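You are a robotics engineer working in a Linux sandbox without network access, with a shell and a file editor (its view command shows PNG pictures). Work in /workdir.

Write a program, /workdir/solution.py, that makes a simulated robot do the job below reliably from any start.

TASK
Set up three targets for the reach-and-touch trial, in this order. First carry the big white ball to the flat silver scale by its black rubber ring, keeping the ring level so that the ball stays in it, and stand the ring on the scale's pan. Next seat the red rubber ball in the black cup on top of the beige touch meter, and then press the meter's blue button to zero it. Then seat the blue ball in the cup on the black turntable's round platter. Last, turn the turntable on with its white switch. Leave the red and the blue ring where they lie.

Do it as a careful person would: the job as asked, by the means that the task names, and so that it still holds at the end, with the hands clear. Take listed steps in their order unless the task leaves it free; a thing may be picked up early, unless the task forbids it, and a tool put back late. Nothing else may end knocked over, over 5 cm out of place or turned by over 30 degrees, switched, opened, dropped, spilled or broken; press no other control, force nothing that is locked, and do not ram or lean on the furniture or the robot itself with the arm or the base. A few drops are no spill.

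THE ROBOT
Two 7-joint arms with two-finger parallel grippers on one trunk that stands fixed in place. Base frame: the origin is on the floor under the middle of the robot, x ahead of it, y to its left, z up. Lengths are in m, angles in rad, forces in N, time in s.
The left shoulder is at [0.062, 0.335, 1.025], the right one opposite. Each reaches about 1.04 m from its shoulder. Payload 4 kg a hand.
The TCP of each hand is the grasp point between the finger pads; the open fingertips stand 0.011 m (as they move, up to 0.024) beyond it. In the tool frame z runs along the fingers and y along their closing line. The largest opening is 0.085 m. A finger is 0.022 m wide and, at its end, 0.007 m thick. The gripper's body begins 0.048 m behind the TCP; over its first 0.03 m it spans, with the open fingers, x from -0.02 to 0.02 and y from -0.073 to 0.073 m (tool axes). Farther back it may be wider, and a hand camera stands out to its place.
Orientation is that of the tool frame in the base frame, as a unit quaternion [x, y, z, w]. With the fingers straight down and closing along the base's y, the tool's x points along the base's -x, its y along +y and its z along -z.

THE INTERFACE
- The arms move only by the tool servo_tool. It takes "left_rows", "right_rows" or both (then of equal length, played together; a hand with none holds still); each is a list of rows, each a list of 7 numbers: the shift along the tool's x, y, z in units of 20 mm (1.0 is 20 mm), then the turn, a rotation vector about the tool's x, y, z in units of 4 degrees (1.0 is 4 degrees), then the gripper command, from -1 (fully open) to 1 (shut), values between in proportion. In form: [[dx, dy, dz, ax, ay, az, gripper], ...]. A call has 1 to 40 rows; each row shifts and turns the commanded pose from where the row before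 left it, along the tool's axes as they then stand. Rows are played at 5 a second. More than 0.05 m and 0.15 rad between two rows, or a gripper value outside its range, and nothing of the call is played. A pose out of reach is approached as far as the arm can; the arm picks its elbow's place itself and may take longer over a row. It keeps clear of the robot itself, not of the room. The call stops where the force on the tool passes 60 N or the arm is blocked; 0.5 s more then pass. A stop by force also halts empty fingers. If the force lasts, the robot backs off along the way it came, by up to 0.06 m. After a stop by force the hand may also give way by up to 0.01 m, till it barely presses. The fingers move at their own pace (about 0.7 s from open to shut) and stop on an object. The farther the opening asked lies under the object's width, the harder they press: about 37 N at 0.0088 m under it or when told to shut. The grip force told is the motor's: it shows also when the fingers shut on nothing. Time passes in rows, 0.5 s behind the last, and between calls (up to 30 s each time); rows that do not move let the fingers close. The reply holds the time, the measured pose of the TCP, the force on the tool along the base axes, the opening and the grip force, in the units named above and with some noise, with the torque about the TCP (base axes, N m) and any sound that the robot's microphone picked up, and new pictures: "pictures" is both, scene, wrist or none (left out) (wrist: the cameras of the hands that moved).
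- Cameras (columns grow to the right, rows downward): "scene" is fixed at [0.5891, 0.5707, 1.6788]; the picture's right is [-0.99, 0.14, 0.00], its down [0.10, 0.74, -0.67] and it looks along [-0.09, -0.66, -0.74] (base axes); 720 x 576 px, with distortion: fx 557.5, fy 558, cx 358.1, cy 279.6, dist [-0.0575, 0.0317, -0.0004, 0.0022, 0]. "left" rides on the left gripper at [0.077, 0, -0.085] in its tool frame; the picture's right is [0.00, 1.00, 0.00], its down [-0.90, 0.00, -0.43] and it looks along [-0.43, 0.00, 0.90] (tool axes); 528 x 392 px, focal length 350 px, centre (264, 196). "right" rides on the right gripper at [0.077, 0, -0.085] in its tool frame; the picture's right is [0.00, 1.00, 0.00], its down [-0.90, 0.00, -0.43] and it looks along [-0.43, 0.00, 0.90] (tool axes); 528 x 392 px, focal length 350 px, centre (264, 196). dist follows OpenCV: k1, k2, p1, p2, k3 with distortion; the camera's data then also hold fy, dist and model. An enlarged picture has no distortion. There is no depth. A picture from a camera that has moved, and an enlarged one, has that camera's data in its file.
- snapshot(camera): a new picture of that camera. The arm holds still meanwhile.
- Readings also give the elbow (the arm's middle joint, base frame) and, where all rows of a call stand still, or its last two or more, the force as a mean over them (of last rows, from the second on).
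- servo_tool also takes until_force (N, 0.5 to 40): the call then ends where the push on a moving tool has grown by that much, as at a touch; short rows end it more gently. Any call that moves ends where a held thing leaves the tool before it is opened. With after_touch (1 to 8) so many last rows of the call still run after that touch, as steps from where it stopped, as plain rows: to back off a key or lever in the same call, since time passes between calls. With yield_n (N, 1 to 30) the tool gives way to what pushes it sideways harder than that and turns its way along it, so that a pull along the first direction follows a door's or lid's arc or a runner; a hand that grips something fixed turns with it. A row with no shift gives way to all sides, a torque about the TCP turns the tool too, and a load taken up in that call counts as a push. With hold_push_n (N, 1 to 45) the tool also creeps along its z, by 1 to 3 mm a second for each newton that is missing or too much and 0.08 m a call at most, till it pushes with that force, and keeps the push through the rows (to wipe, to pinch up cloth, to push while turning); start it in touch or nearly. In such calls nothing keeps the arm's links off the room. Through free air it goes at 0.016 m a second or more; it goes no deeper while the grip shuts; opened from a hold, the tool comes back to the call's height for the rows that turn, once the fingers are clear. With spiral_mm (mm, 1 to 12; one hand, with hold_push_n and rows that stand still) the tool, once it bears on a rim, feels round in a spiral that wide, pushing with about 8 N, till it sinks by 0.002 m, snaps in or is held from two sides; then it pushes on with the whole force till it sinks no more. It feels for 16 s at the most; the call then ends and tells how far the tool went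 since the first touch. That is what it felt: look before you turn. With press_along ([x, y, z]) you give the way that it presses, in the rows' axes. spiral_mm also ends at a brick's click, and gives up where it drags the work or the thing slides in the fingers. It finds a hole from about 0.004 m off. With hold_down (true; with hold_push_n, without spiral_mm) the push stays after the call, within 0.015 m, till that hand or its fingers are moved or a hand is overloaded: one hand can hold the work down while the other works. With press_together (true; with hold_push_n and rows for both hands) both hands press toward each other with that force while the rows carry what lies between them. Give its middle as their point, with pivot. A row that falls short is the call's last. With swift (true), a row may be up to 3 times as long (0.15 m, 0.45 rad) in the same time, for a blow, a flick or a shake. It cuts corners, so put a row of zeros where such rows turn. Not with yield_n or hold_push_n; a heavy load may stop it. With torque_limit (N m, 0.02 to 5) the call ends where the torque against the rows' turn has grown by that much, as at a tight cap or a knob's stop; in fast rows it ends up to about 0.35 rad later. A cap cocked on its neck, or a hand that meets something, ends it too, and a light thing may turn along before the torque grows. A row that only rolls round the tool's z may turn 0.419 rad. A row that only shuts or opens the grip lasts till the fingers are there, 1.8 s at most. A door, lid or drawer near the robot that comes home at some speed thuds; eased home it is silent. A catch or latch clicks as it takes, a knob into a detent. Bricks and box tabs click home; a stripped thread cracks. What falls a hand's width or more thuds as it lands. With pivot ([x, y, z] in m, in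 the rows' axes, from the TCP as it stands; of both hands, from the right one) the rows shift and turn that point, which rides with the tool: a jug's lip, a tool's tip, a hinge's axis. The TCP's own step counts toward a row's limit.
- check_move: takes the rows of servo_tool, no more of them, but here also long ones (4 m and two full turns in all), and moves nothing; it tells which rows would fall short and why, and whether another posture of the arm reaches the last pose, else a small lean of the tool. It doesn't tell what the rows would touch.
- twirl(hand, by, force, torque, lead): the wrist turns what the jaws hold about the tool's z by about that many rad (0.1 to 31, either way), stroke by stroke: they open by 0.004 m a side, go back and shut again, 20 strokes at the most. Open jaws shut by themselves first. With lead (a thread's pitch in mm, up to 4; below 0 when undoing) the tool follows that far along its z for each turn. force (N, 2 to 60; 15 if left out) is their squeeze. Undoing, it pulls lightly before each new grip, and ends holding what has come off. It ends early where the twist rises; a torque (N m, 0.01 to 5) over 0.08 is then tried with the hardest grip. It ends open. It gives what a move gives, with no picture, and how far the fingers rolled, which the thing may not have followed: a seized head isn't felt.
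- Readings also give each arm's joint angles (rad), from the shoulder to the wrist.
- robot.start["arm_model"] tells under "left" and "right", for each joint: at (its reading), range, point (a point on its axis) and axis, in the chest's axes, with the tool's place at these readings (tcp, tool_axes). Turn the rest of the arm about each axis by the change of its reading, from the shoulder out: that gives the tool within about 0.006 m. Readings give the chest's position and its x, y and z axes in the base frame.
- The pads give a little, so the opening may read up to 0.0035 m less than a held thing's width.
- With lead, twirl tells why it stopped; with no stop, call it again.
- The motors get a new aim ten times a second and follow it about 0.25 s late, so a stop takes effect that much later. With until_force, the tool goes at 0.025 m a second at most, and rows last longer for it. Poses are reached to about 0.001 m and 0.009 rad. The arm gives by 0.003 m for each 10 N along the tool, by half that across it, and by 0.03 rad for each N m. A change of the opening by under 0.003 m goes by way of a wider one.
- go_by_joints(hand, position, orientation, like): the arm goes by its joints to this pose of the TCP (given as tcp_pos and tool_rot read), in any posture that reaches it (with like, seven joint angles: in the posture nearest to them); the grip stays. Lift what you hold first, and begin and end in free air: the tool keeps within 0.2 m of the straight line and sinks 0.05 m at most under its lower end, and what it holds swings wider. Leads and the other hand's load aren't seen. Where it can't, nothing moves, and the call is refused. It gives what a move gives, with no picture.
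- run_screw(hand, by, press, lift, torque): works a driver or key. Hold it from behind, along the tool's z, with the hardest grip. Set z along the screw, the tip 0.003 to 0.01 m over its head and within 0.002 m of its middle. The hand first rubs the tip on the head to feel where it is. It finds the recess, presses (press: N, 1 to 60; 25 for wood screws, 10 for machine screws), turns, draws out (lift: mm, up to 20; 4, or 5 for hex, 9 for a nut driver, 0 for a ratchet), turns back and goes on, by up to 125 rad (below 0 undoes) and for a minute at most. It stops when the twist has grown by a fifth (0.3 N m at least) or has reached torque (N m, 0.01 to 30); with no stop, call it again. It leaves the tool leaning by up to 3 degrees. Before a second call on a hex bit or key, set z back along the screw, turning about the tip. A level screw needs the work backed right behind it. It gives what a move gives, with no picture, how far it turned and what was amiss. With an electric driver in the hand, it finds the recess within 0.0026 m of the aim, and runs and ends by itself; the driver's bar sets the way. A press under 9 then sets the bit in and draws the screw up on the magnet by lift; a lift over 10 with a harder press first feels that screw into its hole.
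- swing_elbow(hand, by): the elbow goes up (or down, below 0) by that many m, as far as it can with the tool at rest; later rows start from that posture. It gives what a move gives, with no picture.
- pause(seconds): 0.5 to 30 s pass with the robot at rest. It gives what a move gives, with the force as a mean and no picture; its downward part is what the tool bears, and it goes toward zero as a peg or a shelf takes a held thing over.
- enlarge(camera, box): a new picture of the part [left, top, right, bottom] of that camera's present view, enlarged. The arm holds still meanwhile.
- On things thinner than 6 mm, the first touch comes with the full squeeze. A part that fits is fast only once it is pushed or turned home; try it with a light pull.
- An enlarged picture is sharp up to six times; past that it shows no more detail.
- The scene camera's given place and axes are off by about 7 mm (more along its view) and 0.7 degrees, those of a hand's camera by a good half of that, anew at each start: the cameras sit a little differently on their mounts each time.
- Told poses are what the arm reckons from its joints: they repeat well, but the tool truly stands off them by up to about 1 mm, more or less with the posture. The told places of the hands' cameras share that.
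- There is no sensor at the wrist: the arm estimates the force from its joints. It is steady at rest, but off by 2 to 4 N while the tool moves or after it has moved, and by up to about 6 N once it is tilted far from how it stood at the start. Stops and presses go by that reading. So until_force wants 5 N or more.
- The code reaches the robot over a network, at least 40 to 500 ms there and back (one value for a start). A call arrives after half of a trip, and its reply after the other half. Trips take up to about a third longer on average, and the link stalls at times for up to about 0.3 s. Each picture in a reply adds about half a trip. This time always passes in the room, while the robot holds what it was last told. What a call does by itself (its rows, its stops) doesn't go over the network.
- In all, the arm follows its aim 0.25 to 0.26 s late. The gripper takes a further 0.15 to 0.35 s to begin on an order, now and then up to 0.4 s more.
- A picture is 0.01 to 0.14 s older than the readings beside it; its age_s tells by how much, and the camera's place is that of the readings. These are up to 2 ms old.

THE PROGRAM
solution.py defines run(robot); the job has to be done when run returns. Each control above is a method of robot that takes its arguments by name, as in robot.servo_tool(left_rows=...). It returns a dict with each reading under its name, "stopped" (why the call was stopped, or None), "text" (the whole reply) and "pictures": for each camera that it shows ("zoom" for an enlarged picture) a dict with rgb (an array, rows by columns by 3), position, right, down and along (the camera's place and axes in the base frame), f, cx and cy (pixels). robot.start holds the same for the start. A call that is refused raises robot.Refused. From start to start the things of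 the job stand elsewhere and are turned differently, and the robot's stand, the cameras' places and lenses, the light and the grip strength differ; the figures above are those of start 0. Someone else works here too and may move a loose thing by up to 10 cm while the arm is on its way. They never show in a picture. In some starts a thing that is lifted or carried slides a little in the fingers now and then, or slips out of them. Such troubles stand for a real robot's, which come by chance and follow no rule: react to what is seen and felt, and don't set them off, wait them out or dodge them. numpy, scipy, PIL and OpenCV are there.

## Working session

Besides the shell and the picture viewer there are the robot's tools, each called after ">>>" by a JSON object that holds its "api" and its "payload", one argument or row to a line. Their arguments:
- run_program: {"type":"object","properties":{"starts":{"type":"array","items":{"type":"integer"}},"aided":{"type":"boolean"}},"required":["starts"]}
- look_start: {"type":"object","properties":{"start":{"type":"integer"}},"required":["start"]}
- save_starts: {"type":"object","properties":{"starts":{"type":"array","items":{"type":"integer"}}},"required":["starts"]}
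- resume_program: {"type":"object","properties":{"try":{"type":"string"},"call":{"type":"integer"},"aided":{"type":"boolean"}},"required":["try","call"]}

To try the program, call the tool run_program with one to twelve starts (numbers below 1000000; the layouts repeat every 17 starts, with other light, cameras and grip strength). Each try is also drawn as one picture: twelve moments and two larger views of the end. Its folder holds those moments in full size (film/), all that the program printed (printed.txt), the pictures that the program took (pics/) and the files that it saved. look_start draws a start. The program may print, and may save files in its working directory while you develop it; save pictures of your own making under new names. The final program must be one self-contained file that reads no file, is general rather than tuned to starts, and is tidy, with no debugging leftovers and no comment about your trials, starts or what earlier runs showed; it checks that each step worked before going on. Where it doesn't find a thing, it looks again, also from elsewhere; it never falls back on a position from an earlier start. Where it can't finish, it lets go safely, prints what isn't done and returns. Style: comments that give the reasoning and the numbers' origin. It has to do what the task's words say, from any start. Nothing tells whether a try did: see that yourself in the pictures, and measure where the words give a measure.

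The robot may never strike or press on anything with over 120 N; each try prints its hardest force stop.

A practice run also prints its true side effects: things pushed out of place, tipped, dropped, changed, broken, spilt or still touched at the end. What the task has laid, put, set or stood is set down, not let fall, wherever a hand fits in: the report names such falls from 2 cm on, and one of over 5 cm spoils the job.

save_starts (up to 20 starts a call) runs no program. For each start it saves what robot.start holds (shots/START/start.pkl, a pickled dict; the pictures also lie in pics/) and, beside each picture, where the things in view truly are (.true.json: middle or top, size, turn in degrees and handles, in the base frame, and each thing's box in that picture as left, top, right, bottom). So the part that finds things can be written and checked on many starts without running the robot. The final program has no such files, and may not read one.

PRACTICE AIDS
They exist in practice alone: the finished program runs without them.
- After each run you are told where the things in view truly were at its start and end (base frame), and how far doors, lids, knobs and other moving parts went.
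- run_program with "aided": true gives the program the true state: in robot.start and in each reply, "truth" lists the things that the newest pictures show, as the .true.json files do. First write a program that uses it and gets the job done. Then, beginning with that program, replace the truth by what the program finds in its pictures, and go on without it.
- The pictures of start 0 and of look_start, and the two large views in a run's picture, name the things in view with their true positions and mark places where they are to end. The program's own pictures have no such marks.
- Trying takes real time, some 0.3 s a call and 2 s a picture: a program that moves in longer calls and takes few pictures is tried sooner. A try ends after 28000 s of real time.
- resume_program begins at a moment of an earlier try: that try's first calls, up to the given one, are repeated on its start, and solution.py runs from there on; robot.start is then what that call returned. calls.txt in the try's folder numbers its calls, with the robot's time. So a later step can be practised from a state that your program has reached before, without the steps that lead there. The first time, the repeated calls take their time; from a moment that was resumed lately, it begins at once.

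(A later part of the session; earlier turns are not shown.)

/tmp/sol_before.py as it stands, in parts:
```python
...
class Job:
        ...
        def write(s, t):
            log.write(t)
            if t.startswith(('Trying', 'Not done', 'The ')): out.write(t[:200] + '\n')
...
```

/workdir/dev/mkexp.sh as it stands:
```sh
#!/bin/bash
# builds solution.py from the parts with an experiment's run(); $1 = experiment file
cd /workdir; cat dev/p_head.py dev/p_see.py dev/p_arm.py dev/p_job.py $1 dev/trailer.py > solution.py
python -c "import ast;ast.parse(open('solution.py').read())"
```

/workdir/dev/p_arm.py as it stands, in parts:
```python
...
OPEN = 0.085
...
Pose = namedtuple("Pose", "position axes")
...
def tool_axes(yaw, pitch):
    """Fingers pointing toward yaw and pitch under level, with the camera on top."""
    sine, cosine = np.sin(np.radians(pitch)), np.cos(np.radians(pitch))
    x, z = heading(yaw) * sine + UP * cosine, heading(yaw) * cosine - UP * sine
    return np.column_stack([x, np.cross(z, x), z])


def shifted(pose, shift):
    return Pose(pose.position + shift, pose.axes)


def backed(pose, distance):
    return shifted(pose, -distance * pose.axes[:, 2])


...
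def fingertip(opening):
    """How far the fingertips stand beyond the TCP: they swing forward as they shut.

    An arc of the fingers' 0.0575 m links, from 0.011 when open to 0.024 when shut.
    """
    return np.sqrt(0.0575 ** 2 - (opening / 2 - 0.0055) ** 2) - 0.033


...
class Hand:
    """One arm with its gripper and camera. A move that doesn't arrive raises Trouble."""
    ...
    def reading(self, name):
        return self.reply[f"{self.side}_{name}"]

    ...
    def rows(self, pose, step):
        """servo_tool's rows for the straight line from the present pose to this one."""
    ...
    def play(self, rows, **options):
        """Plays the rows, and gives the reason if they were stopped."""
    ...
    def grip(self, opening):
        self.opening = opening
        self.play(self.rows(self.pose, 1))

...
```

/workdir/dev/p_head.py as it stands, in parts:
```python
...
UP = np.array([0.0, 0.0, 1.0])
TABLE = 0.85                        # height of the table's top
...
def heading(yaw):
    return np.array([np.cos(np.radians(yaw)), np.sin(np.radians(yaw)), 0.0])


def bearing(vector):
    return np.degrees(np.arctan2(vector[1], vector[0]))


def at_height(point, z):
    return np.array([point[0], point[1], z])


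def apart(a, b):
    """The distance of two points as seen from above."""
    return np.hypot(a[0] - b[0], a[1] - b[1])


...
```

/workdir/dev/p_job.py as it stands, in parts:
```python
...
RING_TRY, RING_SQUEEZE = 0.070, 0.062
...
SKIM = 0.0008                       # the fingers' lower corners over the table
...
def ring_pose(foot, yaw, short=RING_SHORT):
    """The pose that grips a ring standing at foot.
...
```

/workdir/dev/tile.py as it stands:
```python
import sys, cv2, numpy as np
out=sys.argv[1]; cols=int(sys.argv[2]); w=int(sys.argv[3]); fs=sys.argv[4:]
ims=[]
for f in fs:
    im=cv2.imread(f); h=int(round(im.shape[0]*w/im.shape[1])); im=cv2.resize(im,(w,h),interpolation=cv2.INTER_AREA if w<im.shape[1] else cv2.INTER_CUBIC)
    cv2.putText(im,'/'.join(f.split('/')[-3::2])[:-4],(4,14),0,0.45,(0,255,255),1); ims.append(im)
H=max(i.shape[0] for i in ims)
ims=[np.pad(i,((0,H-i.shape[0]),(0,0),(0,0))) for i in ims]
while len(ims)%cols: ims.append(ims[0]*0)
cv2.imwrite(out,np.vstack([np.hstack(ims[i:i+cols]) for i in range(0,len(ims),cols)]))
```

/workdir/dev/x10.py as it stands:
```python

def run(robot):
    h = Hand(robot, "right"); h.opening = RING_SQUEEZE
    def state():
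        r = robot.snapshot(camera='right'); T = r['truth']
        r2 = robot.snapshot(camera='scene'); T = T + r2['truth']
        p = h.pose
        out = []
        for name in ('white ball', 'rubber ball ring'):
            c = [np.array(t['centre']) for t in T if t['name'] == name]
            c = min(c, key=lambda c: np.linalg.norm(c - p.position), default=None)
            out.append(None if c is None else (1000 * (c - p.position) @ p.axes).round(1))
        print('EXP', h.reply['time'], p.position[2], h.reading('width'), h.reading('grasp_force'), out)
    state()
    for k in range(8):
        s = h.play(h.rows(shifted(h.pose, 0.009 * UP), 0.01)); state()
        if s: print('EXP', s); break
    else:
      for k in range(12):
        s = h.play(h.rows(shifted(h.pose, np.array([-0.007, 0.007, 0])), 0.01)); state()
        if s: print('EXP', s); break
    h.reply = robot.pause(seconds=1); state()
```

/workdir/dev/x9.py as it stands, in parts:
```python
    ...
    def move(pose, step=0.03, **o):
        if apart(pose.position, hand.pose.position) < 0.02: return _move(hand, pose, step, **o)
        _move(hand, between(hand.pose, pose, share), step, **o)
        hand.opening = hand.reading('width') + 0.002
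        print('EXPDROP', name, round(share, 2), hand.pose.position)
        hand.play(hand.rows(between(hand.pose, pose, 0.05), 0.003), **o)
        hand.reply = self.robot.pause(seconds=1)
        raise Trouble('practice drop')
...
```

View /workdir/dev/v.png

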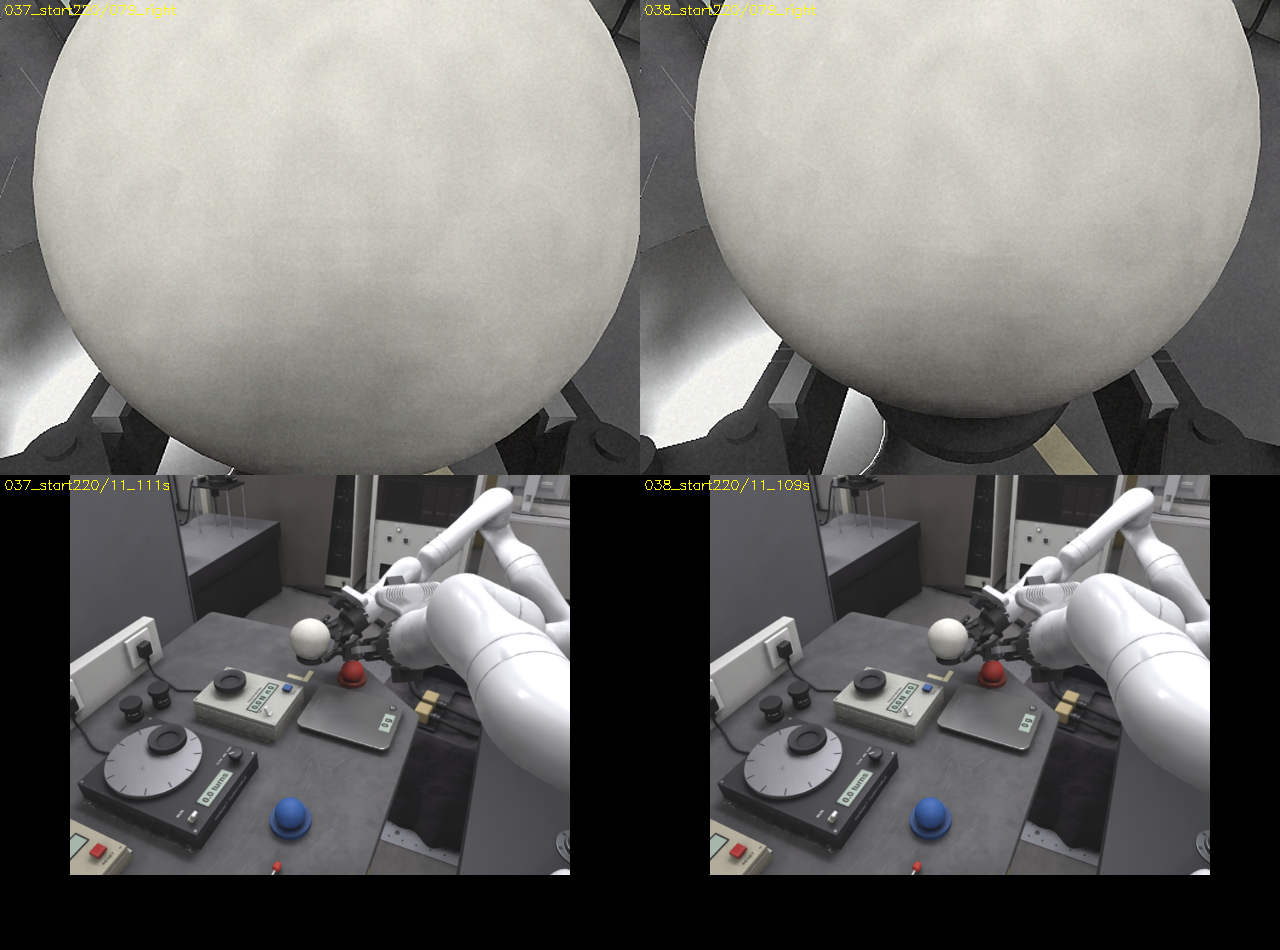

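```bash
cd /workdir && cat > dev/x12.py <<'EOF'

def run(robot):
    robot.start['arm_model'] = MODEL
    h = Hand(robot, "right"); h.opening = 0.062
    h.grip(OPEN)
    def ring():
        T = robot.snapshot(camera='right')['truth']
        c = [t for t in T if t['name'] == 'rubber ball ring']
        t = min(c, key=lambda t: np.linalg.norm(t['centre'] - h.pose.position))
        return np.array(t['centre']), t['tilt'], t['yaw']
    c, _, _ = ring()
    for short, up in [(-0.01, 0), (0, 0), (0.006, 0), (0.009, 0), (0.012, 0), (0.006, 0.004), (0.006, 0.007), (0.006, 0.010), (0, 0.007), (0, 0.010)]:
        pose = shifted(ring_pose(at_height(c, TABLE), 55, short), up * UP)
        h.move(backed(pose, 0.03)); h.move(pose, 0.008, within=0.0007)
        for o in (0.070, 0.062):
            h.grip(o)
            c, tilt, yaw = ring()
            print('EXP', short, up, o, h.reading('width'), h.reading('grasp_force'), (1000 * (c - h.pose.position) @ h.pose.axes).round(1), tilt, yaw)
        h.grip(OPEN); c, _, _ = ring()
EOF
python - <<'EOF'
import re
s=open('/workdir/dev/x12.py').read().replace("    robot.start['arm_model'] = MODEL\n","")
open('/workdir/dev/x12.py','w').write(s)
EOF
dev/mkexp.sh dev/x12.py
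```

```text
(no output)
```

>>> {"api": "resume_program", "payload": {
  "try": "036_start220",
  "call": 62,
  "aided": true
}}

```text
start 220: the program ran to its end; ended at 198 s after 94 calls; force stops 0; side effects: ball ring was dropped, not set down; rubber ball ring was let fall 6 cm into its place; picture: runs/039_start220/film.png
truly, at the start (base frame, m): rubber ball ring middle [0.71, -0.27, 0.857], turned -90.0 degrees; bench scale pan top [0.488, -0.083, 0.868], turned -90.0 degrees; red ball middle [0.52, -0.23, 0.88], turned -90.0 degrees; touch meter seat top [0.76, -0.02, 0.917], turned -90.0 degrees; zero button middle [0.629, -0.065, 0.909], slid to -0.0 (shut 0.0, open 0.004); blue ball middle [0.48, 0.23, 0.878], turned -90.0 degrees; turntable cup top [0.775, 0.195, 0.914], turned -90.0 degrees; turntable switch middle [0.622, 0.32, 0.905], turned to -25.0 degrees (shut -25.0, open 25.0); rubber ball ring middle [0.48, 0.23, 0.857], turned -90.0 degrees; speed dial middle [0.628, 0.17, 0.91], turned to -50.0 degrees (shut -50.0, open 50.0); touch meter switch middle [0.633, 0.028, 0.91], turned to 25.0 degrees (shut -25.0, open 25.0)
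truly, at the end (base frame, m): rubber ball ring middle [0.703, -0.277, 0.857], turned -81.0 degrees; bench scale pan top [0.488, -0.083, 0.868], turned -90.0 degrees; red ball middle [0.52, -0.23, 0.88], turned -90.0 degrees; touch meter seat top [0.76, -0.02, 0.917], turned -90.0 degrees; zero button middle [0.629, -0.065, 0.909], slid to -0.0 (shut 0.0, open 0.004); blue ball middle [0.48, 0.23, 0.878], turned -90.0 degrees; turntable cup top [0.775, 0.195, 0.914], turned -90.0 degrees; turntable switch middle [0.622, 0.32, 0.905], turned to -25.0 degrees (shut -25.0, open 25.0); rubber ball ring middle [0.52, -0.23, 0.857], turned -90.0 degrees; white ball middle [0.838, -0.158, 0.9], turned 74.0 degrees; touch meter cup middle [0.76, -0.02, 0.92], slid to 0.0 (shut -0.001, open 0.006); bench scale middle [0.47, -0.083, 0.859], turned -90.0 degrees; touch meter switch middle [0.633, 0.028, 0.91], turned to 25.0 degrees (shut -25.0, open 25.0); bench scale tare button middle [0.384, -0.138, 0.869], slid to -0.0 (shut 0.0, open 0.002); rubber ball ring middle [0.48, 0.23, 0.857], turned -90.0 degrees; speed dial middle [0.628, 0.17, 0.91], turned to -50.0 degrees (shut -50.0, open 50.0)
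truly, parts that move: zero button slides from 0 (shut) to 4 (open) mm: -0 at the start, -0 to -0 on the way, -0 at the end; turntable switch turns from -25 (shut) to 25 (open) degrees: -25 at the start, -25 to -25 on the way, -25 at the end; speed dial turns from -50 (shut) to 50 (open) degrees: -50 at the start, -50 to -50 on the way, -50 at the end; touch meter switch turns from -25 (shut) to 25 (open) degrees: 25 at the start, 25 to 25 on the way, 25 at the end; touch meter cup slides from -1 (shut) to 6 (open) mm: 0 at the start, 0 to 0 on the way, 0 at the end; bench scale tare button slides from 0 (shut) to 2 (open) mm: -0 at the start, -0 to -0 on the way, -0 at the end
```

```bash
cd /workdir && grep -E "^EXP|  >|Error" runs/039_start220/log.txt | cut -c1-200; ls runs/039_start220/pics | wc -l
```

```text
EXP -0.01 0 0.07 0.0714 4.3 [-6.3 -0.4  9.9] 0 -89.0
EXP -0.01 0 0.062 0.0642 9.9 [-6.7 -0.1 11.1] 0 -89.0
EXP 0 0 0.07 0.0711 3.8 [-2.   0.2 18.3] 0 -89.0
EXP 0 0 0.062 0.0654 8.3 [-2.3  0.5 20. ] 0 -89.0
EXP 0.006 0 0.07 0.0711 2.2 [-0.2 -0.4 23.2] 0 -89.0
EXP 0.006 0 0.062 0.0642 9.7 [ 0.2 -0.2 25.2] 1 -88.0
EXP 0.009 0 0.07 0.0711 1.9 [ 0.5 -0.3 25.3] 0 -88.0
EXP 0.009 0 0.062 0.065 8.0 [ 0.9 -0.8 26.8] 1 -88.0
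EXP 0.012 0 0.07 0.0707 2.7 [ 2.6 -0.2 28.1] 0 -88.0
EXP 0.012 0 0.062 0.0631 8.2 [ 2.2 -0.6 29.8] 1 -87.0
EXP 0.006 0.004 0.07 0.0711 2.9 [-4.  -0.3 24.4] 0 -85.0
EXP 0.006 0.004 0.062 0.0638 9.5 [-4.3 -0.1 25.7] 1 -84.0
EXP 0.006 0.007 0.07 0.0711 3.0 [-5.6 -1.  26.3] 0 -84.0
EXP 0.006 0.007 0.062 0.0638 10.3 [-5.8 -0.4 27.3] 1 -83.0
EXP 0.006 0.01 0.07 0.0711 2.8 [-9.3 -0.7 26.6] 0 -82.0
EXP 0.006 0.01 0.062 0.0638 8.1 [-9.1 -1.1 27.9] 1 -81.0
EXP 0 0.007 0.07 0.0711 2.7 [-9.8  0.2 20.8] 0 -81.0
EXP 0 0.007 0.062 0.0635 8.0 [-9.1 -0.2 22.5] 0 -81.0
EXP 0 0.01 0.07 0.0711 2.7 [-11.9  -0.7  22.3] 0 -81.0
EXP 0 0.01 0.062 0.0635 8.7 [-11.   -0.4  24.1] 0 -81.0
62
```

```bash
cd /workdir && ls runs/039_start220/pics/*.png | head -12; python dev/tile.py dev/v.png 3 528 $(ls runs/039_start220/pics/*right.png | sed -n '2,4p;8,10p')
```

```text
runs/039_start220/pics/083_right.png
runs/039_start220/pics/090_right.png
runs/039_start220/pics/092_right.png
runs/039_start220/pics/094_right.png
runs/039_start220/pics/099_right.png
runs/039_start220/pics/101_right.png
runs/039_start220/pics/103_right.png
runs/039_start220/pics/108_right.png
runs/039_start220/pics/110_right.png
runs/039_start220/pics/112_right.png
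runs/039_start220/pics/118_right.png
runs/039_start220/pics/120_right.png
```

View /workdir/dev/v.png

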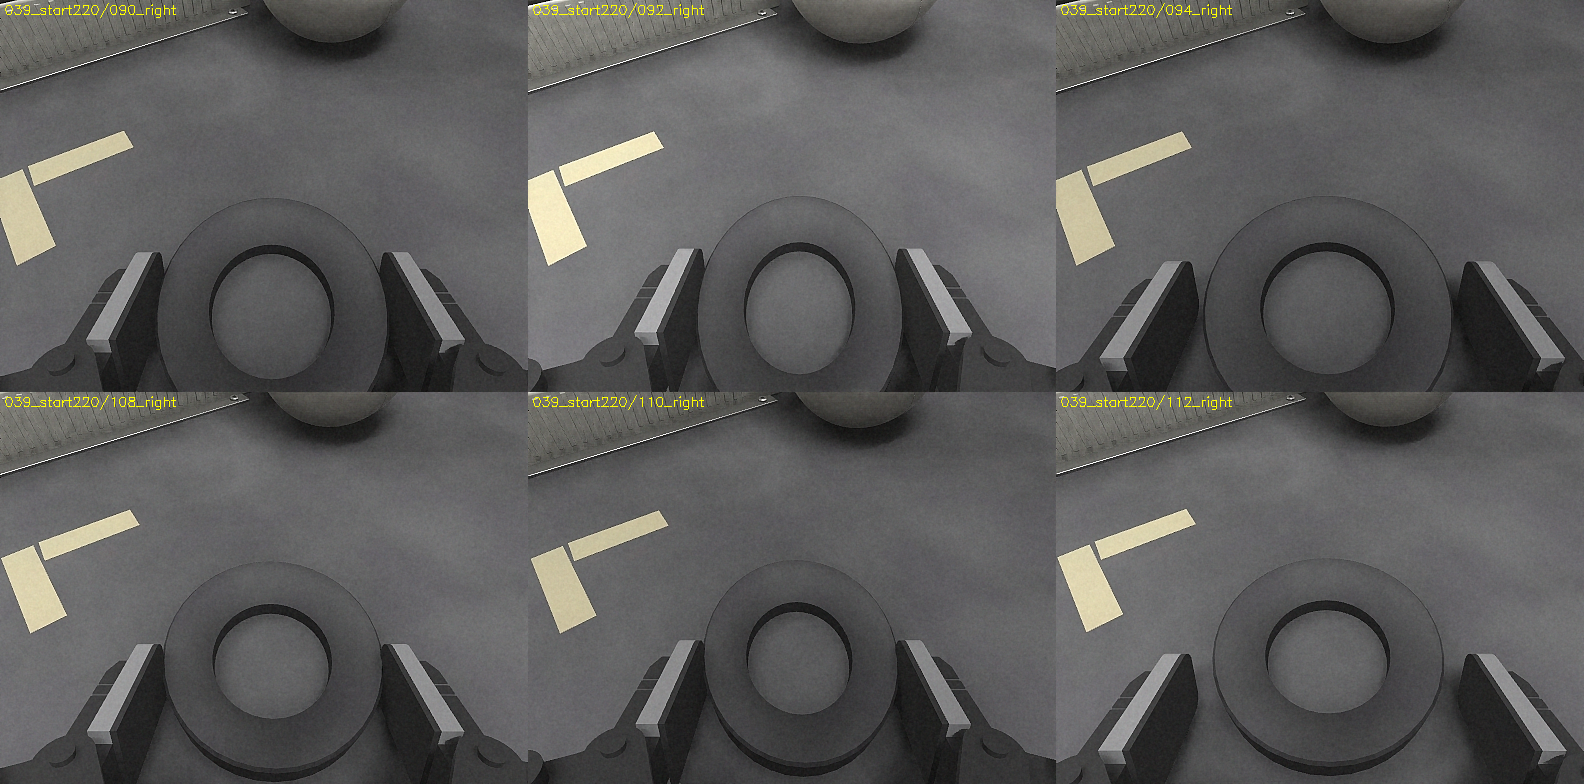

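```bash
cd /workdir && cat > dev/x13.py <<'EOF'

def pose_at(foot, yaw, short, pitch):
    axes = tool_axes(yaw, pitch)
    h = min(0.013, 0.022 * np.cos(np.radians(pitch)))
    corner = foot + SKIM * UP - heading(yaw) * (short + h * np.tan(np.radians(pitch)))
    return Pose(corner + 0.011 * axes[:, 0] - fingertip(0.07) * axes[:, 2], axes)

def run(robot):
    h = Hand(robot, "right")
    def state():
        T = robot.snapshot(camera='right')['truth']
        c = [t for t in T if t['name'] == 'rubber ball ring']
        t = min(c, key=lambda t: np.linalg.norm(t['centre'] - h.pose.position))
        b = next(np.array(t['centre']) for t in T if t['name'] == 'white ball')
        return np.array(t['centre']), t['tilt'], b
    c, _, b = state()
    for pitch, short in CASES:
        c0 = c
        pose = pose_at(at_height(c, TABLE), 55, short, pitch)
        h.move(backed(h.pose, 0.02)); h.move(backed(pose, 0.02)); h.move(pose, 0.008, within=0.0007, until_force=15)
        for o in (0.076, 0.072, 0.068, 0.064, 'lift'):
            if o == 'lift': h.move(shifted(h.pose, 0.008 * UP), 0.004)
            else: h.grip(o)
            c, tilt, b = state()
            print('EXP', pitch, short, o, h.reading('width'), h.reading('grasp_force'), 'ring fwd,up', round(1000 * (c - c0) @ heading(55), 1), round(1000 * (c - c0)[2], 1), 'tilt', tilt, 'ball fwd,up', round(1000 * (b - c) @ heading(55), 1), round(1000 * (b - c)[2] - 45, 1), 'ball in tool', (1000 * (b - h.pose.position) @ h.pose.axes).round(1))
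        h.move(pose, 0.004)
        h.grip(OPEN); c, _, b = state()
CASES = [(26, 0.006), (26, 0.010), (26, 0.014), (26, 0.018), (26, 0.022), (38, 0.012), (38, 0.017), (38, 0.022), (50, 0.012), (50, 0.017), (50, 0.022)]
EOF
dev/mkexp.sh dev/x13.py
```

```text
(no output)
```

>>> {"api": "resume_program", "payload": {
  "try": "035_start220",
  "call": 35,
  "aided": true
}}

```text
start 220: the program ran to its end; ended at 146 s after 64 calls; force stops 0; side effects: white ball is still touched; picture: runs/040_start220/film.png
truly, at the start (base frame, m): rubber ball ring middle [0.71, -0.27, 0.857], turned -90.0 degrees; bench scale pan top [0.488, -0.083, 0.868], turned -90.0 degrees; red ball middle [0.52, -0.23, 0.88], turned -90.0 degrees; touch meter seat top [0.76, -0.02, 0.917], turned -90.0 degrees; zero button middle [0.629, -0.065, 0.909], slid to -0.0 (shut 0.0, open 0.004); blue ball middle [0.48, 0.23, 0.878], turned -90.0 degrees; turntable cup top [0.775, 0.195, 0.914], turned -90.0 degrees; turntable switch middle [0.622, 0.32, 0.905], turned to -25.0 degrees (shut -25.0, open 25.0); rubber ball ring middle [0.48, 0.23, 0.857], turned -90.0 degrees; speed dial middle [0.628, 0.17, 0.91], turned to -50.0 degrees (shut -50.0, open 50.0); touch meter switch middle [0.633, 0.028, 0.91], turned to 25.0 degrees (shut -25.0, open 25.0)
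truly, at the end (base frame, m): rubber ball ring middle [0.712, -0.265, 0.857], turned -88.0 degrees; bench scale pan top [0.488, -0.083, 0.868], turned -90.0 degrees; red ball middle [0.52, -0.23, 0.88], turned -90.0 degrees; touch meter seat top [0.76, -0.02, 0.917], turned -90.0 degrees; zero button middle [0.629, -0.065, 0.909], slid to -0.0 (shut 0.0, open 0.004); blue ball middle [0.48, 0.23, 0.878], turned -90.0 degrees; turntable cup top [0.775, 0.195, 0.914], turned -90.0 degrees; turntable switch middle [0.622, 0.32, 0.905], turned to -25.0 degrees (shut -25.0, open 25.0); white ball middle [0.712, -0.265, 0.902], turned -88.0 degrees; rubber ball ring middle [0.52, -0.23, 0.857], turned -90.0 degrees; touch meter cup middle [0.76, -0.02, 0.92], slid to 0.0 (shut -0.001, open 0.006); bench scale middle [0.47, -0.083, 0.859], turned -90.0 degrees; touch meter switch middle [0.633, 0.028, 0.91], turned to 25.0 degrees (shut -25.0, open 25.0); bench scale tare button middle [0.384, -0.138, 0.869], slid to -0.0 (shut 0.0, open 0.002); rubber ball ring middle [0.48, 0.23, 0.857], turned -90.0 degrees; speed dial middle [0.628, 0.17, 0.91], turned to -50.0 degrees (shut -50.0, open 50.0)
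truly, parts that move: zero button slides from 0 (shut) to 4 (open) mm: -0 at the start, -0 to -0 on the way, -0 at the end; turntable switch turns from -25 (shut) to 25 (open) degrees: -25 at the start, -25 to -25 on the way, -25 at the end; speed dial turns from -50 (shut) to 50 (open) degrees: -50 at the start, -50 to -50 on the way, -50 at the end; touch meter switch turns from -25 (shut) to 25 (open) degrees: 25 at the start, 25 to 25 on the way, 25 at the end; turntable platter turns from 0 (shut) to 360 (open) degrees: 0 at the start, 0 to 0 on the way, 0 at the end; touch meter cup slides from -1 (shut) to 6 (open) mm: 0 at the start, 0 to 0 on the way, 0 at the end; reset button slides from 0 (shut) to 4 (open) mm: -0 at the start, -0 to -0 on the way, -0 at the end; bench scale tare button slides from 0 (shut) to 2 (open) mm: -0 at the start, -0 to -0 on the way, -0 at the end
Traceback (most recent call last):
  File "solution.py", line 1387, in run
    try: _run(Spy())
         ~~~~^^^^^^^
  File "solution.py", line 1344, in run
    if o == 'lift': h.move(shifted(h.pose, 0.008 * UP), 0.004)
                    ~~~~~~^^^^^^^^^^^^^^^^^^^^^^^^^^^^^^^^^^^^
  File "solution.py", line 607, in move
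    raise Trouble(f"the {self.side} hand was stopped: {stopped}")
<run_path>.Trouble: the right hand was stopped: stopped in row 3 (right hand): the held thing left the tool; the commanded pose is now the measured one
```

```bash
cd /workdir && grep -E "^EXP|  >|Error|Trouble" runs/040_start220/log.txt | cut -c1-200
```

```text
EXP 26 0.006 0.076 0.0764 0.0 ring fwd,up 0.8 0.0 tilt 0 ball fwd,up 0.8 2.0 ball in tool [43.2 -0.4  4.5]
EXP 26 0.006 0.072 0.0745 5.7 ring fwd,up 0.8 0.0 tilt 0 ball fwd,up 2.2 3.0 ball in tool [44.6 -0.3  5.5]
EXP 26 0.006 0.068 0.0741 20.7 ring fwd,up 0.8 0.0 tilt 0 ball fwd,up 3.0 3.0 ball in tool [45.1 -0.8  6.4]
EXP 26 0.006 0.064 0.0741 37.3 ring fwd,up 0.8 0.0 tilt 0 ball fwd,up 2.2 3.0 ball in tool [44.5 -0.4  5.9]
EXP 26 0.006 lift 0.0741 37.9 ring fwd,up 0.2 8.0 tilt 1 ball fwd,up 3.6 3.0 ball in tool [45.2 -0.9  6.6]
EXP 26 0.01 0.076 0.0764 0.2 ring fwd,up 0.0 0.0 tilt 0 ball fwd,up 0.6 1.0 ball in tool [43.4  0.2  9. ]
EXP 26 0.01 0.072 0.0726 0.0 ring fwd,up 0.6 0.0 tilt 0 ball fwd,up 2.2 2.0 ball in tool [45.3 -0.3 10.7]
EXP 26 0.01 0.068 0.0714 11.1 ring fwd,up 1.4 0.0 tilt 0 ball fwd,up 2.8 3.0 ball in tool [46.8 -0.  11.7]
EXP 26 0.01 0.064 0.0714 21.6 ring fwd,up 1.4 0.0 tilt 0 ball fwd,up 2.8 3.0 ball in tool [46.7 -0.  11.7]
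EXP 26 0.01 lift 0.0714 21.5 ring fwd,up 0.8 8.0 tilt 0 ball fwd,up 2.8 2.0 ball in tool [46.1 -0.6 11.6]
EXP 26 0.014 0.076 0.076 0.0 ring fwd,up 0.0 0.0 tilt 0 ball fwd,up 0.0 0.0 ball in tool [43.7  0.2 11.7]
EXP 26 0.014 0.072 0.0817 2.9 ring fwd,up 0.0 0.0 tilt 0 ball fwd,up 0.8 1.0 ball in tool [45.  -0.5 12.1]
EXP 26 0.014 0.068 0.0703 4.9 ring fwd,up 0.8 0.0 tilt 0 ball fwd,up 1.4 2.0 ball in tool [46.5 -0.4 13. ]
EXP 26 0.014 0.064 0.0699 20.8 ring fwd,up 0.8 0.0 tilt 0 ball fwd,up 1.4 2.0 ball in tool [46.6 -0.4 13.1]
EXP 26 0.014 lift 0.0699 20.6 ring fwd,up 0.2 8.0 tilt 0 ball fwd,up 2.8 2.0 ball in tool [46.9 -0.5 13.8]
EXP 26 0.018 0.076 0.076 0.1 ring fwd,up 0.0 0.0 tilt 0 ball fwd,up 0.0 0.0 ball in tool [45.5  0.  15.9]
EXP 26 0.018 0.072 0.0718 0.0 ring fwd,up 0.0 0.0 tilt 0 ball fwd,up 0.0 0.0 ball in tool [45.5 -0.1 15.8]
EXP 26 0.018 0.068 0.068 0.2 ring fwd,up 0.8 0.0 tilt 0 ball fwd,up 1.4 1.0 ball in tool [47.4 -0.4 17.5]
EXP 26 0.018 0.064 0.0657 4.0 ring fwd,up 1.4 0.0 tilt 0 ball fwd,up 2.2 2.0 ball in tool [48.7 -0.1 18.5]
     > stopped in row 3 (right hand): the held thing left the tool; the commanded pose is now the measured one
    raise Trouble(f"the {self.side} hand was stopped: {stopped}")
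<run_path>.Trouble: the right hand was stopped: stopped in row 3 (right hand): the held thing left the tool; the commanded pose is now the measured one
```

```bash
cd /workdir && cat > dev/x14.py <<'EOF'

def run(robot):
    h = Hand(robot, "right"); h.opening = RING_SQUEEZE
    def state(tag):
        T = robot.snapshot(camera='right')['truth']
        p = h.pose
        out = []
        for name in ('white ball', 'rubber ball ring'):
            c = [t for t in T if t['name'] == name]
            t = min(c, key=lambda t: np.linalg.norm(t['centre'] - p.position), default=None)
            out.append(None if t is None else ((1000 * (t['centre'] - p.position) @ p.axes).round(1), t['tilt'], t['size']))
        print('EXP', tag, h.reading('width'), h.reading('grasp_force'), out)
    state('start')
    h.move(shifted(h.pose, 0.035 * UP), 0.01)
    state('up')
    for pitch in (34, 42, 50, 58, 66, 74):
        s = h.play(h.rows(Pose(h.pose.position, tool_axes(55, pitch)), 0.01)); state(pitch)
        if s: print('EXP', s); break
EOF
dev/mkexp.sh dev/x14.py
```

```text
(no output)
```

>>> {"api": "resume_program", "payload": {
  "try": "035_start220",
  "call": 38,
  "aided": true
}}

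```text
start 220: the program ran to its end; ended at 104 s after 15 calls; force stops 0; side effects: ball ring is still touched; picture: runs/041_start220/film.png
truly, at the start (base frame, m): rubber ball ring middle [0.71, -0.27, 0.857], turned -90.0 degrees; bench scale pan top [0.488, -0.083, 0.868], turned -90.0 degrees; red ball middle [0.52, -0.23, 0.88], turned -90.0 degrees; touch meter seat top [0.76, -0.02, 0.917], turned -90.0 degrees; zero button middle [0.629, -0.065, 0.909], slid to -0.0 (shut 0.0, open 0.004); blue ball middle [0.48, 0.23, 0.878], turned -90.0 degrees; turntable cup top [0.775, 0.195, 0.914], turned -90.0 degrees; turntable switch middle [0.622, 0.32, 0.905], turned to -25.0 degrees (shut -25.0, open 25.0); rubber ball ring middle [0.48, 0.23, 0.857], turned -90.0 degrees; speed dial middle [0.628, 0.17, 0.91], turned to -50.0 degrees (shut -50.0, open 50.0); touch meter switch middle [0.633, 0.028, 0.91], turned to 25.0 degrees (shut -25.0, open 25.0)
truly, at the end (base frame, m): rubber ball ring middle [0.703, -0.279, 0.878], turned -84.0 degrees; bench scale pan top [0.488, -0.083, 0.868], turned -90.0 degrees; red ball middle [0.52, -0.23, 0.88], turned -90.0 degrees; touch meter seat top [0.76, -0.02, 0.917], turned -90.0 degrees; zero button middle [0.629, -0.065, 0.909], slid to -0.0 (shut 0.0, open 0.004); blue ball middle [0.48, 0.23, 0.878], turned -90.0 degrees; turntable cup top [0.775, 0.195, 0.914], turned -90.0 degrees; turntable switch middle [0.622, 0.32, 0.905], turned to -25.0 degrees (shut -25.0, open 25.0); white ball middle [0.809, -0.15, 0.9], turned 40.0 degrees; rubber ball ring middle [0.52, -0.23, 0.857], turned -90.0 degrees; touch meter cup middle [0.76, -0.02, 0.92], slid to 0.0 (shut -0.001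, open 0.006); bench scale middle [0.47, -0.083, 0.859], turned -90.0 degrees; touch meter switch middle [0.633, 0.028, 0.91], turned to 25.0 degrees (shut -25.0, open 25.0); bench scale tare button middle [0.384, -0.138, 0.869], slid to -0.0 (shut 0.0, open 0.002); rubber ball ring middle [0.48, 0.23, 0.857], turned -90.0 degrees; touch meter cord middle [0.945, -0.025, 0.859]
truly, parts that move: zero button slides from 0 (shut) to 4 (open) mm: -0 at the start, -0 to -0 on the way, -0 at the end; turntable switch turns from -25 (shut) to 25 (open) degrees: -25 at the start, -25 to -25 on the way, -25 at the end; speed dial turns from -50 (shut) to 50 (open) degrees: -50 at the start, -50 to -50 on the way, -50 at the end; touch meter switch turns from -25 (shut) to 25 (open) degrees: 25 at the start, 25 to 25 on the way, 25 at the end; touch meter cup slides from -1 (shut) to 6 (open) mm: 0 at the start, 0 to 0 on the way, 0 at the end; bench scale tare button slides from 0 (shut) to 2 (open) mm: -0 at the start, -0 to -0 on the way, -0 at the end
```

```bash
cd /workdir && grep -E "^EXP|  >|Error|Trouble" runs/041_start220/log.txt | cut -c1-200
```

```text
EXP start 0.0756 37.1 [(array([43.7,  0.1,  4.5]), 4, [0.1, 0.1, 0.1]), (array([-1. ,  0. , 22.2]), 0, [0.079, 0.079, 0.014])]
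EXP up 0.0756 37.9 [(array([44.5, -0.2,  4.5]), 4, [0.1, 0.1, 0.1]), (array([-1.5,  0.4, 22.1]), 0, [0.079, 0.079, 0.014])]
EXP 34 0.0756 37.1 [(array([45. , -0.3,  4.4]), 11, [0.1, 0.1, 0.1]), (array([-0.8, -0.3, 22.4]), 8, [0.079, 0.079, 0.014])]
EXP 42 0.0756 37.9 [(array([44.6, -0.2,  4.4]), 19, [0.1, 0.1, 0.1]), (array([-0.3, -0.3, 21.9]), 16, [0.079, 0.079, 0.014])]
EXP 50 0.0756 37.0 [(array([44.2, -0.6,  4.8]), 27, [0.1, 0.1, 0.1]), (array([-0.5, -0.2, 22. ]), 24, [0.079, 0.079, 0.014])]
EXP 58 0.0756 37.3 [(array([44.7, -0.1,  4.5]), 35, [0.1, 0.1, 0.1]), (array([-0.8, -0.5, 22.2]), 32, [0.079, 0.079, 0.014])]
EXP 66 0.0669 8.9 [(array([149.3,  -9.5,  69.6]), 176, [0.1, 0.1, 0.1]), (array([-1.2, -0.1, 24.2]), 39, [0.079, 0.079, 0.014])]
EXP 74 0.0654 7.8 [(array([166. ,  14.1,  50.8]), 156, [0.1, 0.1, 0.1]), (array([-0.2, -0.1, 24.7]), 36, [0.079, 0.079, 0.014])]
```

```bash
cd /workdir && cat > dev/x15.py <<'EOF'

def pose_at(foot, yaw, short, pitch):
    axes = tool_axes(yaw, pitch)
    corner = foot + SKIM * UP - heading(yaw) * (short + 0.013 * np.tan(np.radians(pitch)))
    return Pose(corner + 0.011 * axes[:, 0] - fingertip(0.078) * axes[:, 2], axes)

def run(robot):
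    h = Hand(robot, "right")
    def state():
        T = robot.snapshot(camera='right')['truth']
        c = [t for t in T if t['name'] == 'rubber ball ring']
        t = min(c, key=lambda t: np.linalg.norm(t['centre'] - h.pose.position))
        b = next(np.array(t['centre']) for t in T if t['name'] == 'white ball')
        return np.array(t['centre']), t['tilt'], b
    c, _, b = state()
    for pitch, short, d, steps in CASES:
        c0 = c
        pose = pose_at(at_height(c, TABLE), 55, short, pitch)
        pose = shifted(pose, d * pose.axes[:, 0])
        h.move(backed(h.pose, 0.02)); h.move(backed(pose, 0.02)); h.move(pose, 0.004, within=0.0007, until_force=15)
        for o in (*steps, 'lift', 'wait'):
            s = None
            if o == 'lift': s = h.play(h.rows(shifted(h.pose, 0.008 * UP), 0.004))
            elif o == 'wait': h.reply = robot.pause(seconds=4)
            else: h.grip(o)
            c, tilt, b = state()
            print('EXP', pitch, short, d, o, h.reading('width'), h.reading('grasp_force'), 'ring fwd,up', round(1000 * (c - c0) @ heading(55), 1), round(1000 * (c - c0)[2], 1), 'tilt', tilt, 'ball fwd,up', round(1000 * (b - c) @ heading(55), 1), round(1000 * (b - c)[2] - 45, 1), 'ring', (1000 * (c - h.pose.position) @ h.pose.axes).round(1), 'LEFT' if s else '')
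            if apart(b, c) > 0.04: return
        h.move(pose, 0.004)
        h.grip(OPEN); c, _, b = state()
CASES = [(26, 0.006, d, (0.07, 0.062)) for d in (0.002, 0.004, 0.006, 0.008, 0.010)]
EOF
dev/mkexp.sh dev/x15.py
```

```text
(no output)
```

>>> {"api": "resume_program", "payload": {
  "try": "035_start220",
  "call": 35,
  "aided": true
}}

```text
start 220: the program ran to its end; ended at 130 s after 37 calls; force stops 0; side effects: ball ring is still touched; picture: runs/042_start220/film.png
truly, at the start (base frame, m): rubber ball ring middle [0.71, -0.27, 0.857], turned -90.0 degrees; bench scale pan top [0.488, -0.083, 0.868], turned -90.0 degrees; red ball middle [0.52, -0.23, 0.88], turned -90.0 degrees; touch meter seat top [0.76, -0.02, 0.917], turned -90.0 degrees; zero button middle [0.629, -0.065, 0.909], slid to -0.0 (shut 0.0, open 0.004); blue ball middle [0.48, 0.23, 0.878], turned -90.0 degrees; turntable cup top [0.775, 0.195, 0.914], turned -90.0 degrees; turntable switch middle [0.622, 0.32, 0.905], turned to -25.0 degrees (shut -25.0, open 25.0); rubber ball ring middle [0.48, 0.23, 0.857], turned -90.0 degrees; speed dial middle [0.628, 0.17, 0.91], turned to -50.0 degrees (shut -50.0, open 50.0); touch meter switch middle [0.633, 0.028, 0.91], turned to 25.0 degrees (shut -25.0, open 25.0)
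truly, at the end (base frame, m): rubber ball ring middle [0.715, -0.263, 0.857], turned -86.0 degrees; bench scale pan top [0.488, -0.083, 0.868], turned -90.0 degrees; red ball middle [0.52, -0.23, 0.88], turned -90.0 degrees; touch meter seat top [0.76, -0.02, 0.917], turned -90.0 degrees; zero button middle [0.629, -0.065, 0.909], slid to -0.0 (shut 0.0, open 0.004); blue ball middle [0.48, 0.23, 0.878], turned -90.0 degrees; turntable cup top [0.775, 0.195, 0.914], turned -90.0 degrees; turntable switch middle [0.622, 0.32, 0.905], turned to -25.0 degrees (shut -25.0, open 25.0); rubber ball ring middle [0.52, -0.23, 0.857], turned -90.0 degrees; white ball middle [0.898, -0.153, 0.9], turned -6.0 degrees; touch meter cup middle [0.76, -0.02, 0.92], slid to 0.0 (shut -0.001, open 0.006); bench scale middle [0.47, -0.083, 0.859], turned -90.0 degrees; touch meter switch middle [0.633, 0.028, 0.91], turned to 25.0 degrees (shut -25.0, open 25.0); bench scale tare button middle [0.384, -0.138, 0.869], slid to -0.0 (shut 0.0, open 0.002); touch meter cord middle [0.945, -0.025, 0.859]; rubber ball ring middle [0.48, 0.23, 0.857], turned -90.0 degrees
truly, parts that move: zero button slides from 0 (shut) to 4 (open) mm: -0 at the start, -0 to -0 on the way, -0 at the end; turntable switch turns from -25 (shut) to 25 (open) degrees: -25 at the start, -25 to -25 on the way, -25 at the end; speed dial turns from -50 (shut) to 50 (open) degrees: -50 at the start, -50 to -50 on the way, -50 at the end; touch meter switch turns from -25 (shut) to 25 (open) degrees: 25 at the start, 25 to 25 on the way, 25 at the end; touch meter cup slides from -1 (shut) to 6 (open) mm: 0 at the start, 0 to 0 on the way, 0 at the end; bench scale tare button slides from 0 (shut) to 2 (open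) mm: -0 at the start, -0 to -0 on the way, -0 at the end
```

```bash
cd /workdir && grep -E "^EXP|  >|Error|Trouble" runs/042_start220/log.txt | cut -c1-200
```

```text
EXP 26 0.006 0.002 0.07 0.0711 3.1 ring fwd,up 1.4 0.0 tilt 0 ball fwd,up 5.8 5.0 ring [-0.9 -0.1 23.7] 
EXP 26 0.006 0.002 0.062 0.0638 9.2 ring fwd,up 2.2 0.0 tilt 1 ball fwd,up 9.2 7.0 ring [-0.9 -0.9 25.2] 
EXP 26 0.006 0.002 lift 0.065 7.9 ring fwd,up 2.8 8.0 tilt 1 ball fwd,up 9.4 6.0 ring [-0.4  0.3 24.9] 
EXP 26 0.006 0.002 wait 0.065 7.2 ring fwd,up 2.8 7.0 tilt 1 ball fwd,up 9.4 7.0 ring [-1.3  0.1 25.2] 
EXP 26 0.006 0.004 0.07 0.0844 39.7 ring fwd,up 2.2 0.0 tilt 0 ball fwd,up 0.0 0.0 ring [-4.  -0.4 24.2] 
EXP 26 0.006 0.004 0.062 0.0844 38.9 ring fwd,up 3.0 0.0 tilt 0 ball fwd,up 0.0 0.0 ring [-3.6 -1.  25. ] 
EXP 26 0.006 0.004 lift 0.0844 39.0 ring fwd,up 3.0 0.0 tilt 0 ball fwd,up 0.0 8.0 ring [-10.7  -0.3  28.2] 
EXP 26 0.006 0.004 wait 0.0844 38.5 ring fwd,up 3.0 0.0 tilt 0 ball fwd,up 0.0 8.0 ring [-10.6  -0.4  28.1] 
EXP 26 0.006 0.006 0.07 0.0711 4.0 ring fwd,up 0.6 0.0 tilt 0 ball fwd,up 195.1 -2.0 ring [-5.8 -0.2 22.9] 
```

```bash
cd /workdir && cat > dev/x16.py <<'EOF'

def pose_at(foot, yaw, short, pitch, skim):
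    """short: of the tip's edge at 7 mm over the foot"""
    axes = tool_axes(yaw, pitch)
    corner = foot + skim * UP - heading(yaw) * (short + (0.007 - skim) * np.tan(np.radians(pitch)))
    return Pose(corner + 0.011 * axes[:, 0] - fingertip(WIDTH) * axes[:, 2], axes)

def run(robot):
    h = Hand(robot, "right")
    yaw = bearing(h.pose.axes[:, 2])
    def state(tag, s=None):
        T = robot.snapshot(camera='right')['truth'] + robot.snapshot(camera='left')['truth']
        c = [t for t in T if t['name'] == 'rubber ball ring']
        t = min(c, key=lambda t: np.linalg.norm(t['centre'] - h.pose.position))
        b = next(np.array(t['centre']) for t in T if t['name'] == 'white ball')
        c = np.array(t['centre'])
        print('EXP', tag, h.reading('width'), h.reading('grasp_force'), 'z', c[2], 'tilt', t['tilt'], 'ball fwd,up', round(1000 * (b - c) @ heading(yaw), 1), round(1000 * (b - c)[2] - 45, 1), 'ring', (1000 * (c - h.pose.position) @ h.pose.axes).round(1), 'LEFT' if s else '')
        return c
    c = state('start')
    pose = pose_at(at_height(c, TABLE), yaw, SHORT, PITCH, SKIMX)
    h.move(shifted(backed(pose, 0.03), 0.002 * UP)); h.move(pose, 0.004, within=0.0007, until_force=15)
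    state('there')
    for o in STEPS:
        h.grip(o); state(o)
    for way in [0.02 * UP] * 4 + [np.array([-0.04, 0.04, 0])] * 5:
        s = h.play(h.rows(shifted(h.pose, way), 0.01)); state('go', s)
        if s: break
PITCH, SHORT, SKIMX, WIDTH, STEPS = 26, 0.009, 0.0008, 0.066, (0.062,)
EOF
dev/mkexp.sh dev/x16.py
```

```text
(no output)
```

>>> {"api": "resume_program", "payload": {
  "try": "035_start220",
  "call": 35,
  "aided": true
}}

```text
start 220: the program ran to its end; ended at 114 s after 36 calls; force stops 0; side effects: ball ring is still touched; white ball is still touched; picture: runs/043_start220/film.png
truly, at the start (base frame, m): rubber ball ring middle [0.71, -0.27, 0.857], turned -90.0 degrees; bench scale pan top [0.488, -0.083, 0.868], turned -90.0 degrees; red ball middle [0.52, -0.23, 0.88], turned -90.0 degrees; touch meter seat top [0.76, -0.02, 0.917], turned -90.0 degrees; zero button middle [0.629, -0.065, 0.909], slid to -0.0 (shut 0.0, open 0.004); blue ball middle [0.48, 0.23, 0.878], turned -90.0 degrees; turntable cup top [0.775, 0.195, 0.914], turned -90.0 degrees; turntable switch middle [0.622, 0.32, 0.905], turned to -25.0 degrees (shut -25.0, open 25.0); rubber ball ring middle [0.48, 0.23, 0.857], turned -90.0 degrees; speed dial middle [0.628, 0.17, 0.91], turned to -50.0 degrees (shut -50.0, open 50.0); touch meter switch middle [0.633, 0.028, 0.91], turned to 25.0 degrees (shut -25.0, open 25.0)
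truly, at the end (base frame, m): rubber ball ring middle [0.509, -0.07, 0.935], turned -90.0 degrees; bench scale pan top [0.488, -0.083, 0.868], turned -90.0 degrees; red ball middle [0.52, -0.23, 0.88], turned -90.0 degrees; touch meter seat top [0.76, -0.02, 0.917], turned -90.0 degrees; zero button middle [0.629, -0.065, 0.909], slid to -0.0 (shut 0.0, open 0.004); blue ball middle [0.48, 0.23, 0.878], turned -90.0 degrees; turntable cup top [0.775, 0.195, 0.914], turned -90.0 degrees; turntable switch middle [0.622, 0.32, 0.905], turned to -25.0 degrees (shut -25.0, open 25.0); white ball middle [0.511, -0.067, 0.983], turned -91.0 degrees; bench scale middle [0.47, -0.083, 0.859], turned -90.0 degrees; bench scale tare button middle [0.384, -0.138, 0.869], slid to -0.0 (shut 0.0, open 0.002); rubber ball ring middle [0.52, -0.23, 0.857], turned -90.0 degrees; touch meter switch middle [0.633, 0.028, 0.91], turned to 25.0 degrees (shut -25.0, open 25.0); touch meter cup middle [0.76, -0.02, 0.92], slid to 0.0 (shut -0.001, open 0.006); speed dial middle [0.628, 0.17, 0.91], turned to -50.0 degrees (shut -50.0, open 50.0); rubber ball ring middle [0.48, 0.23, 0.857], turned -90.0 degrees
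truly, parts that move: zero button slides from 0 (shut) to 4 (open) mm: -0 at the start, -0 to -0 on the way, -0 at the end; turntable switch turns from -25 (shut) to 25 (open) degrees: -25 at the start, -25 to -25 on the way, -25 at the end; speed dial turns from -50 (shut) to 50 (open) degrees: -50 at the start, -50 to -50 on the way, -50 at the end; touch meter switch turns from -25 (shut) to 25 (open) degrees: 25 at the start, 25 to 25 on the way, 25 at the end; touch meter cup slides from -1 (shut) to 6 (open) mm: 0 at the start, 0 to 0 on the way, 0 at the end; bench scale tare button slides from 0 (shut) to 2 (open) mm: -0 at the start, -0 to -0 on the way, -0 at the end
```

```bash
cd /workdir && grep -E "^EXP|  >|Error|Trouble" runs/043_start220/log.txt | cut -c1-200
```

```text
EXP start 0.0851 0.0 z 0.857 tilt 0 ball fwd,up 0.0 0.0 ring [ 0.5  0.2 21.9] 
EXP there 0.0851 0.1 z 0.857 tilt 0 ball fwd,up 0.0 0.0 ring [ 0.3 -0.3 25.3] 
EXP 0.062 0.0737 38.8 z 0.857 tilt 0 ball fwd,up 3.6 3.0 ring [ 0.6 -0.7 26.1] 
EXP go 0.0737 38.6 z 0.877 tilt 0 ball fwd,up 3.6 3.0 ring [ 0.2 -0.7 26. ] 
EXP go 0.0737 39.1 z 0.897 tilt 0 ball fwd,up 3.6 3.0 ring [ 0.4 -0.6 25.7] 
EXP go 0.0737 38.6 z 0.917 tilt 0 ball fwd,up 3.6 3.0 ring [ 0.4 -0.9 26.1] 
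EXP go 0.0737 38.4 z 0.937 tilt 0 ball fwd,up 3.6 3.0 ring [ 0.3 -0.  25.9] 
EXP go 0.0737 39.2 z 0.936 tilt 0 ball fwd,up 3.6 3.0 ring [ 0.2 -0.2 25.7] 
EXP go 0.0737 38.6 z 0.936 tilt 0 ball fwd,up 3.6 3.0 ring [ 0.1 -0.7 25.5] 
EXP go 0.0737 38.5 z 0.936 tilt 0 ball fwd,up 3.6 3.0 ring [ 0.7 -0.5 25.1] 
EXP go 0.0737 38.9 z 0.935 tilt 0 ball fwd,up 3.6 3.0 ring [ 0.2 -0.5 25.9] 
EXP go 0.0737 38.8 z 0.935 tilt 0 ball fwd,up 3.6 3.0 ring [ 0.3  0.  25.2] 
```

```bash
cd /workdir && sed 's/h.opening = RING_SQUEEZE/h.grip(0.0735)/; s/range(8)/range(5)/; s/0.009 \* UP/0.018 * UP/; s/range(12)/range(4)/; s/-0.007, 0.007/-0.02, 0.02/' dev/x10.py > dev/x17.py && dev/mkexp.sh dev/x17.py
```

```text
(no output)
```

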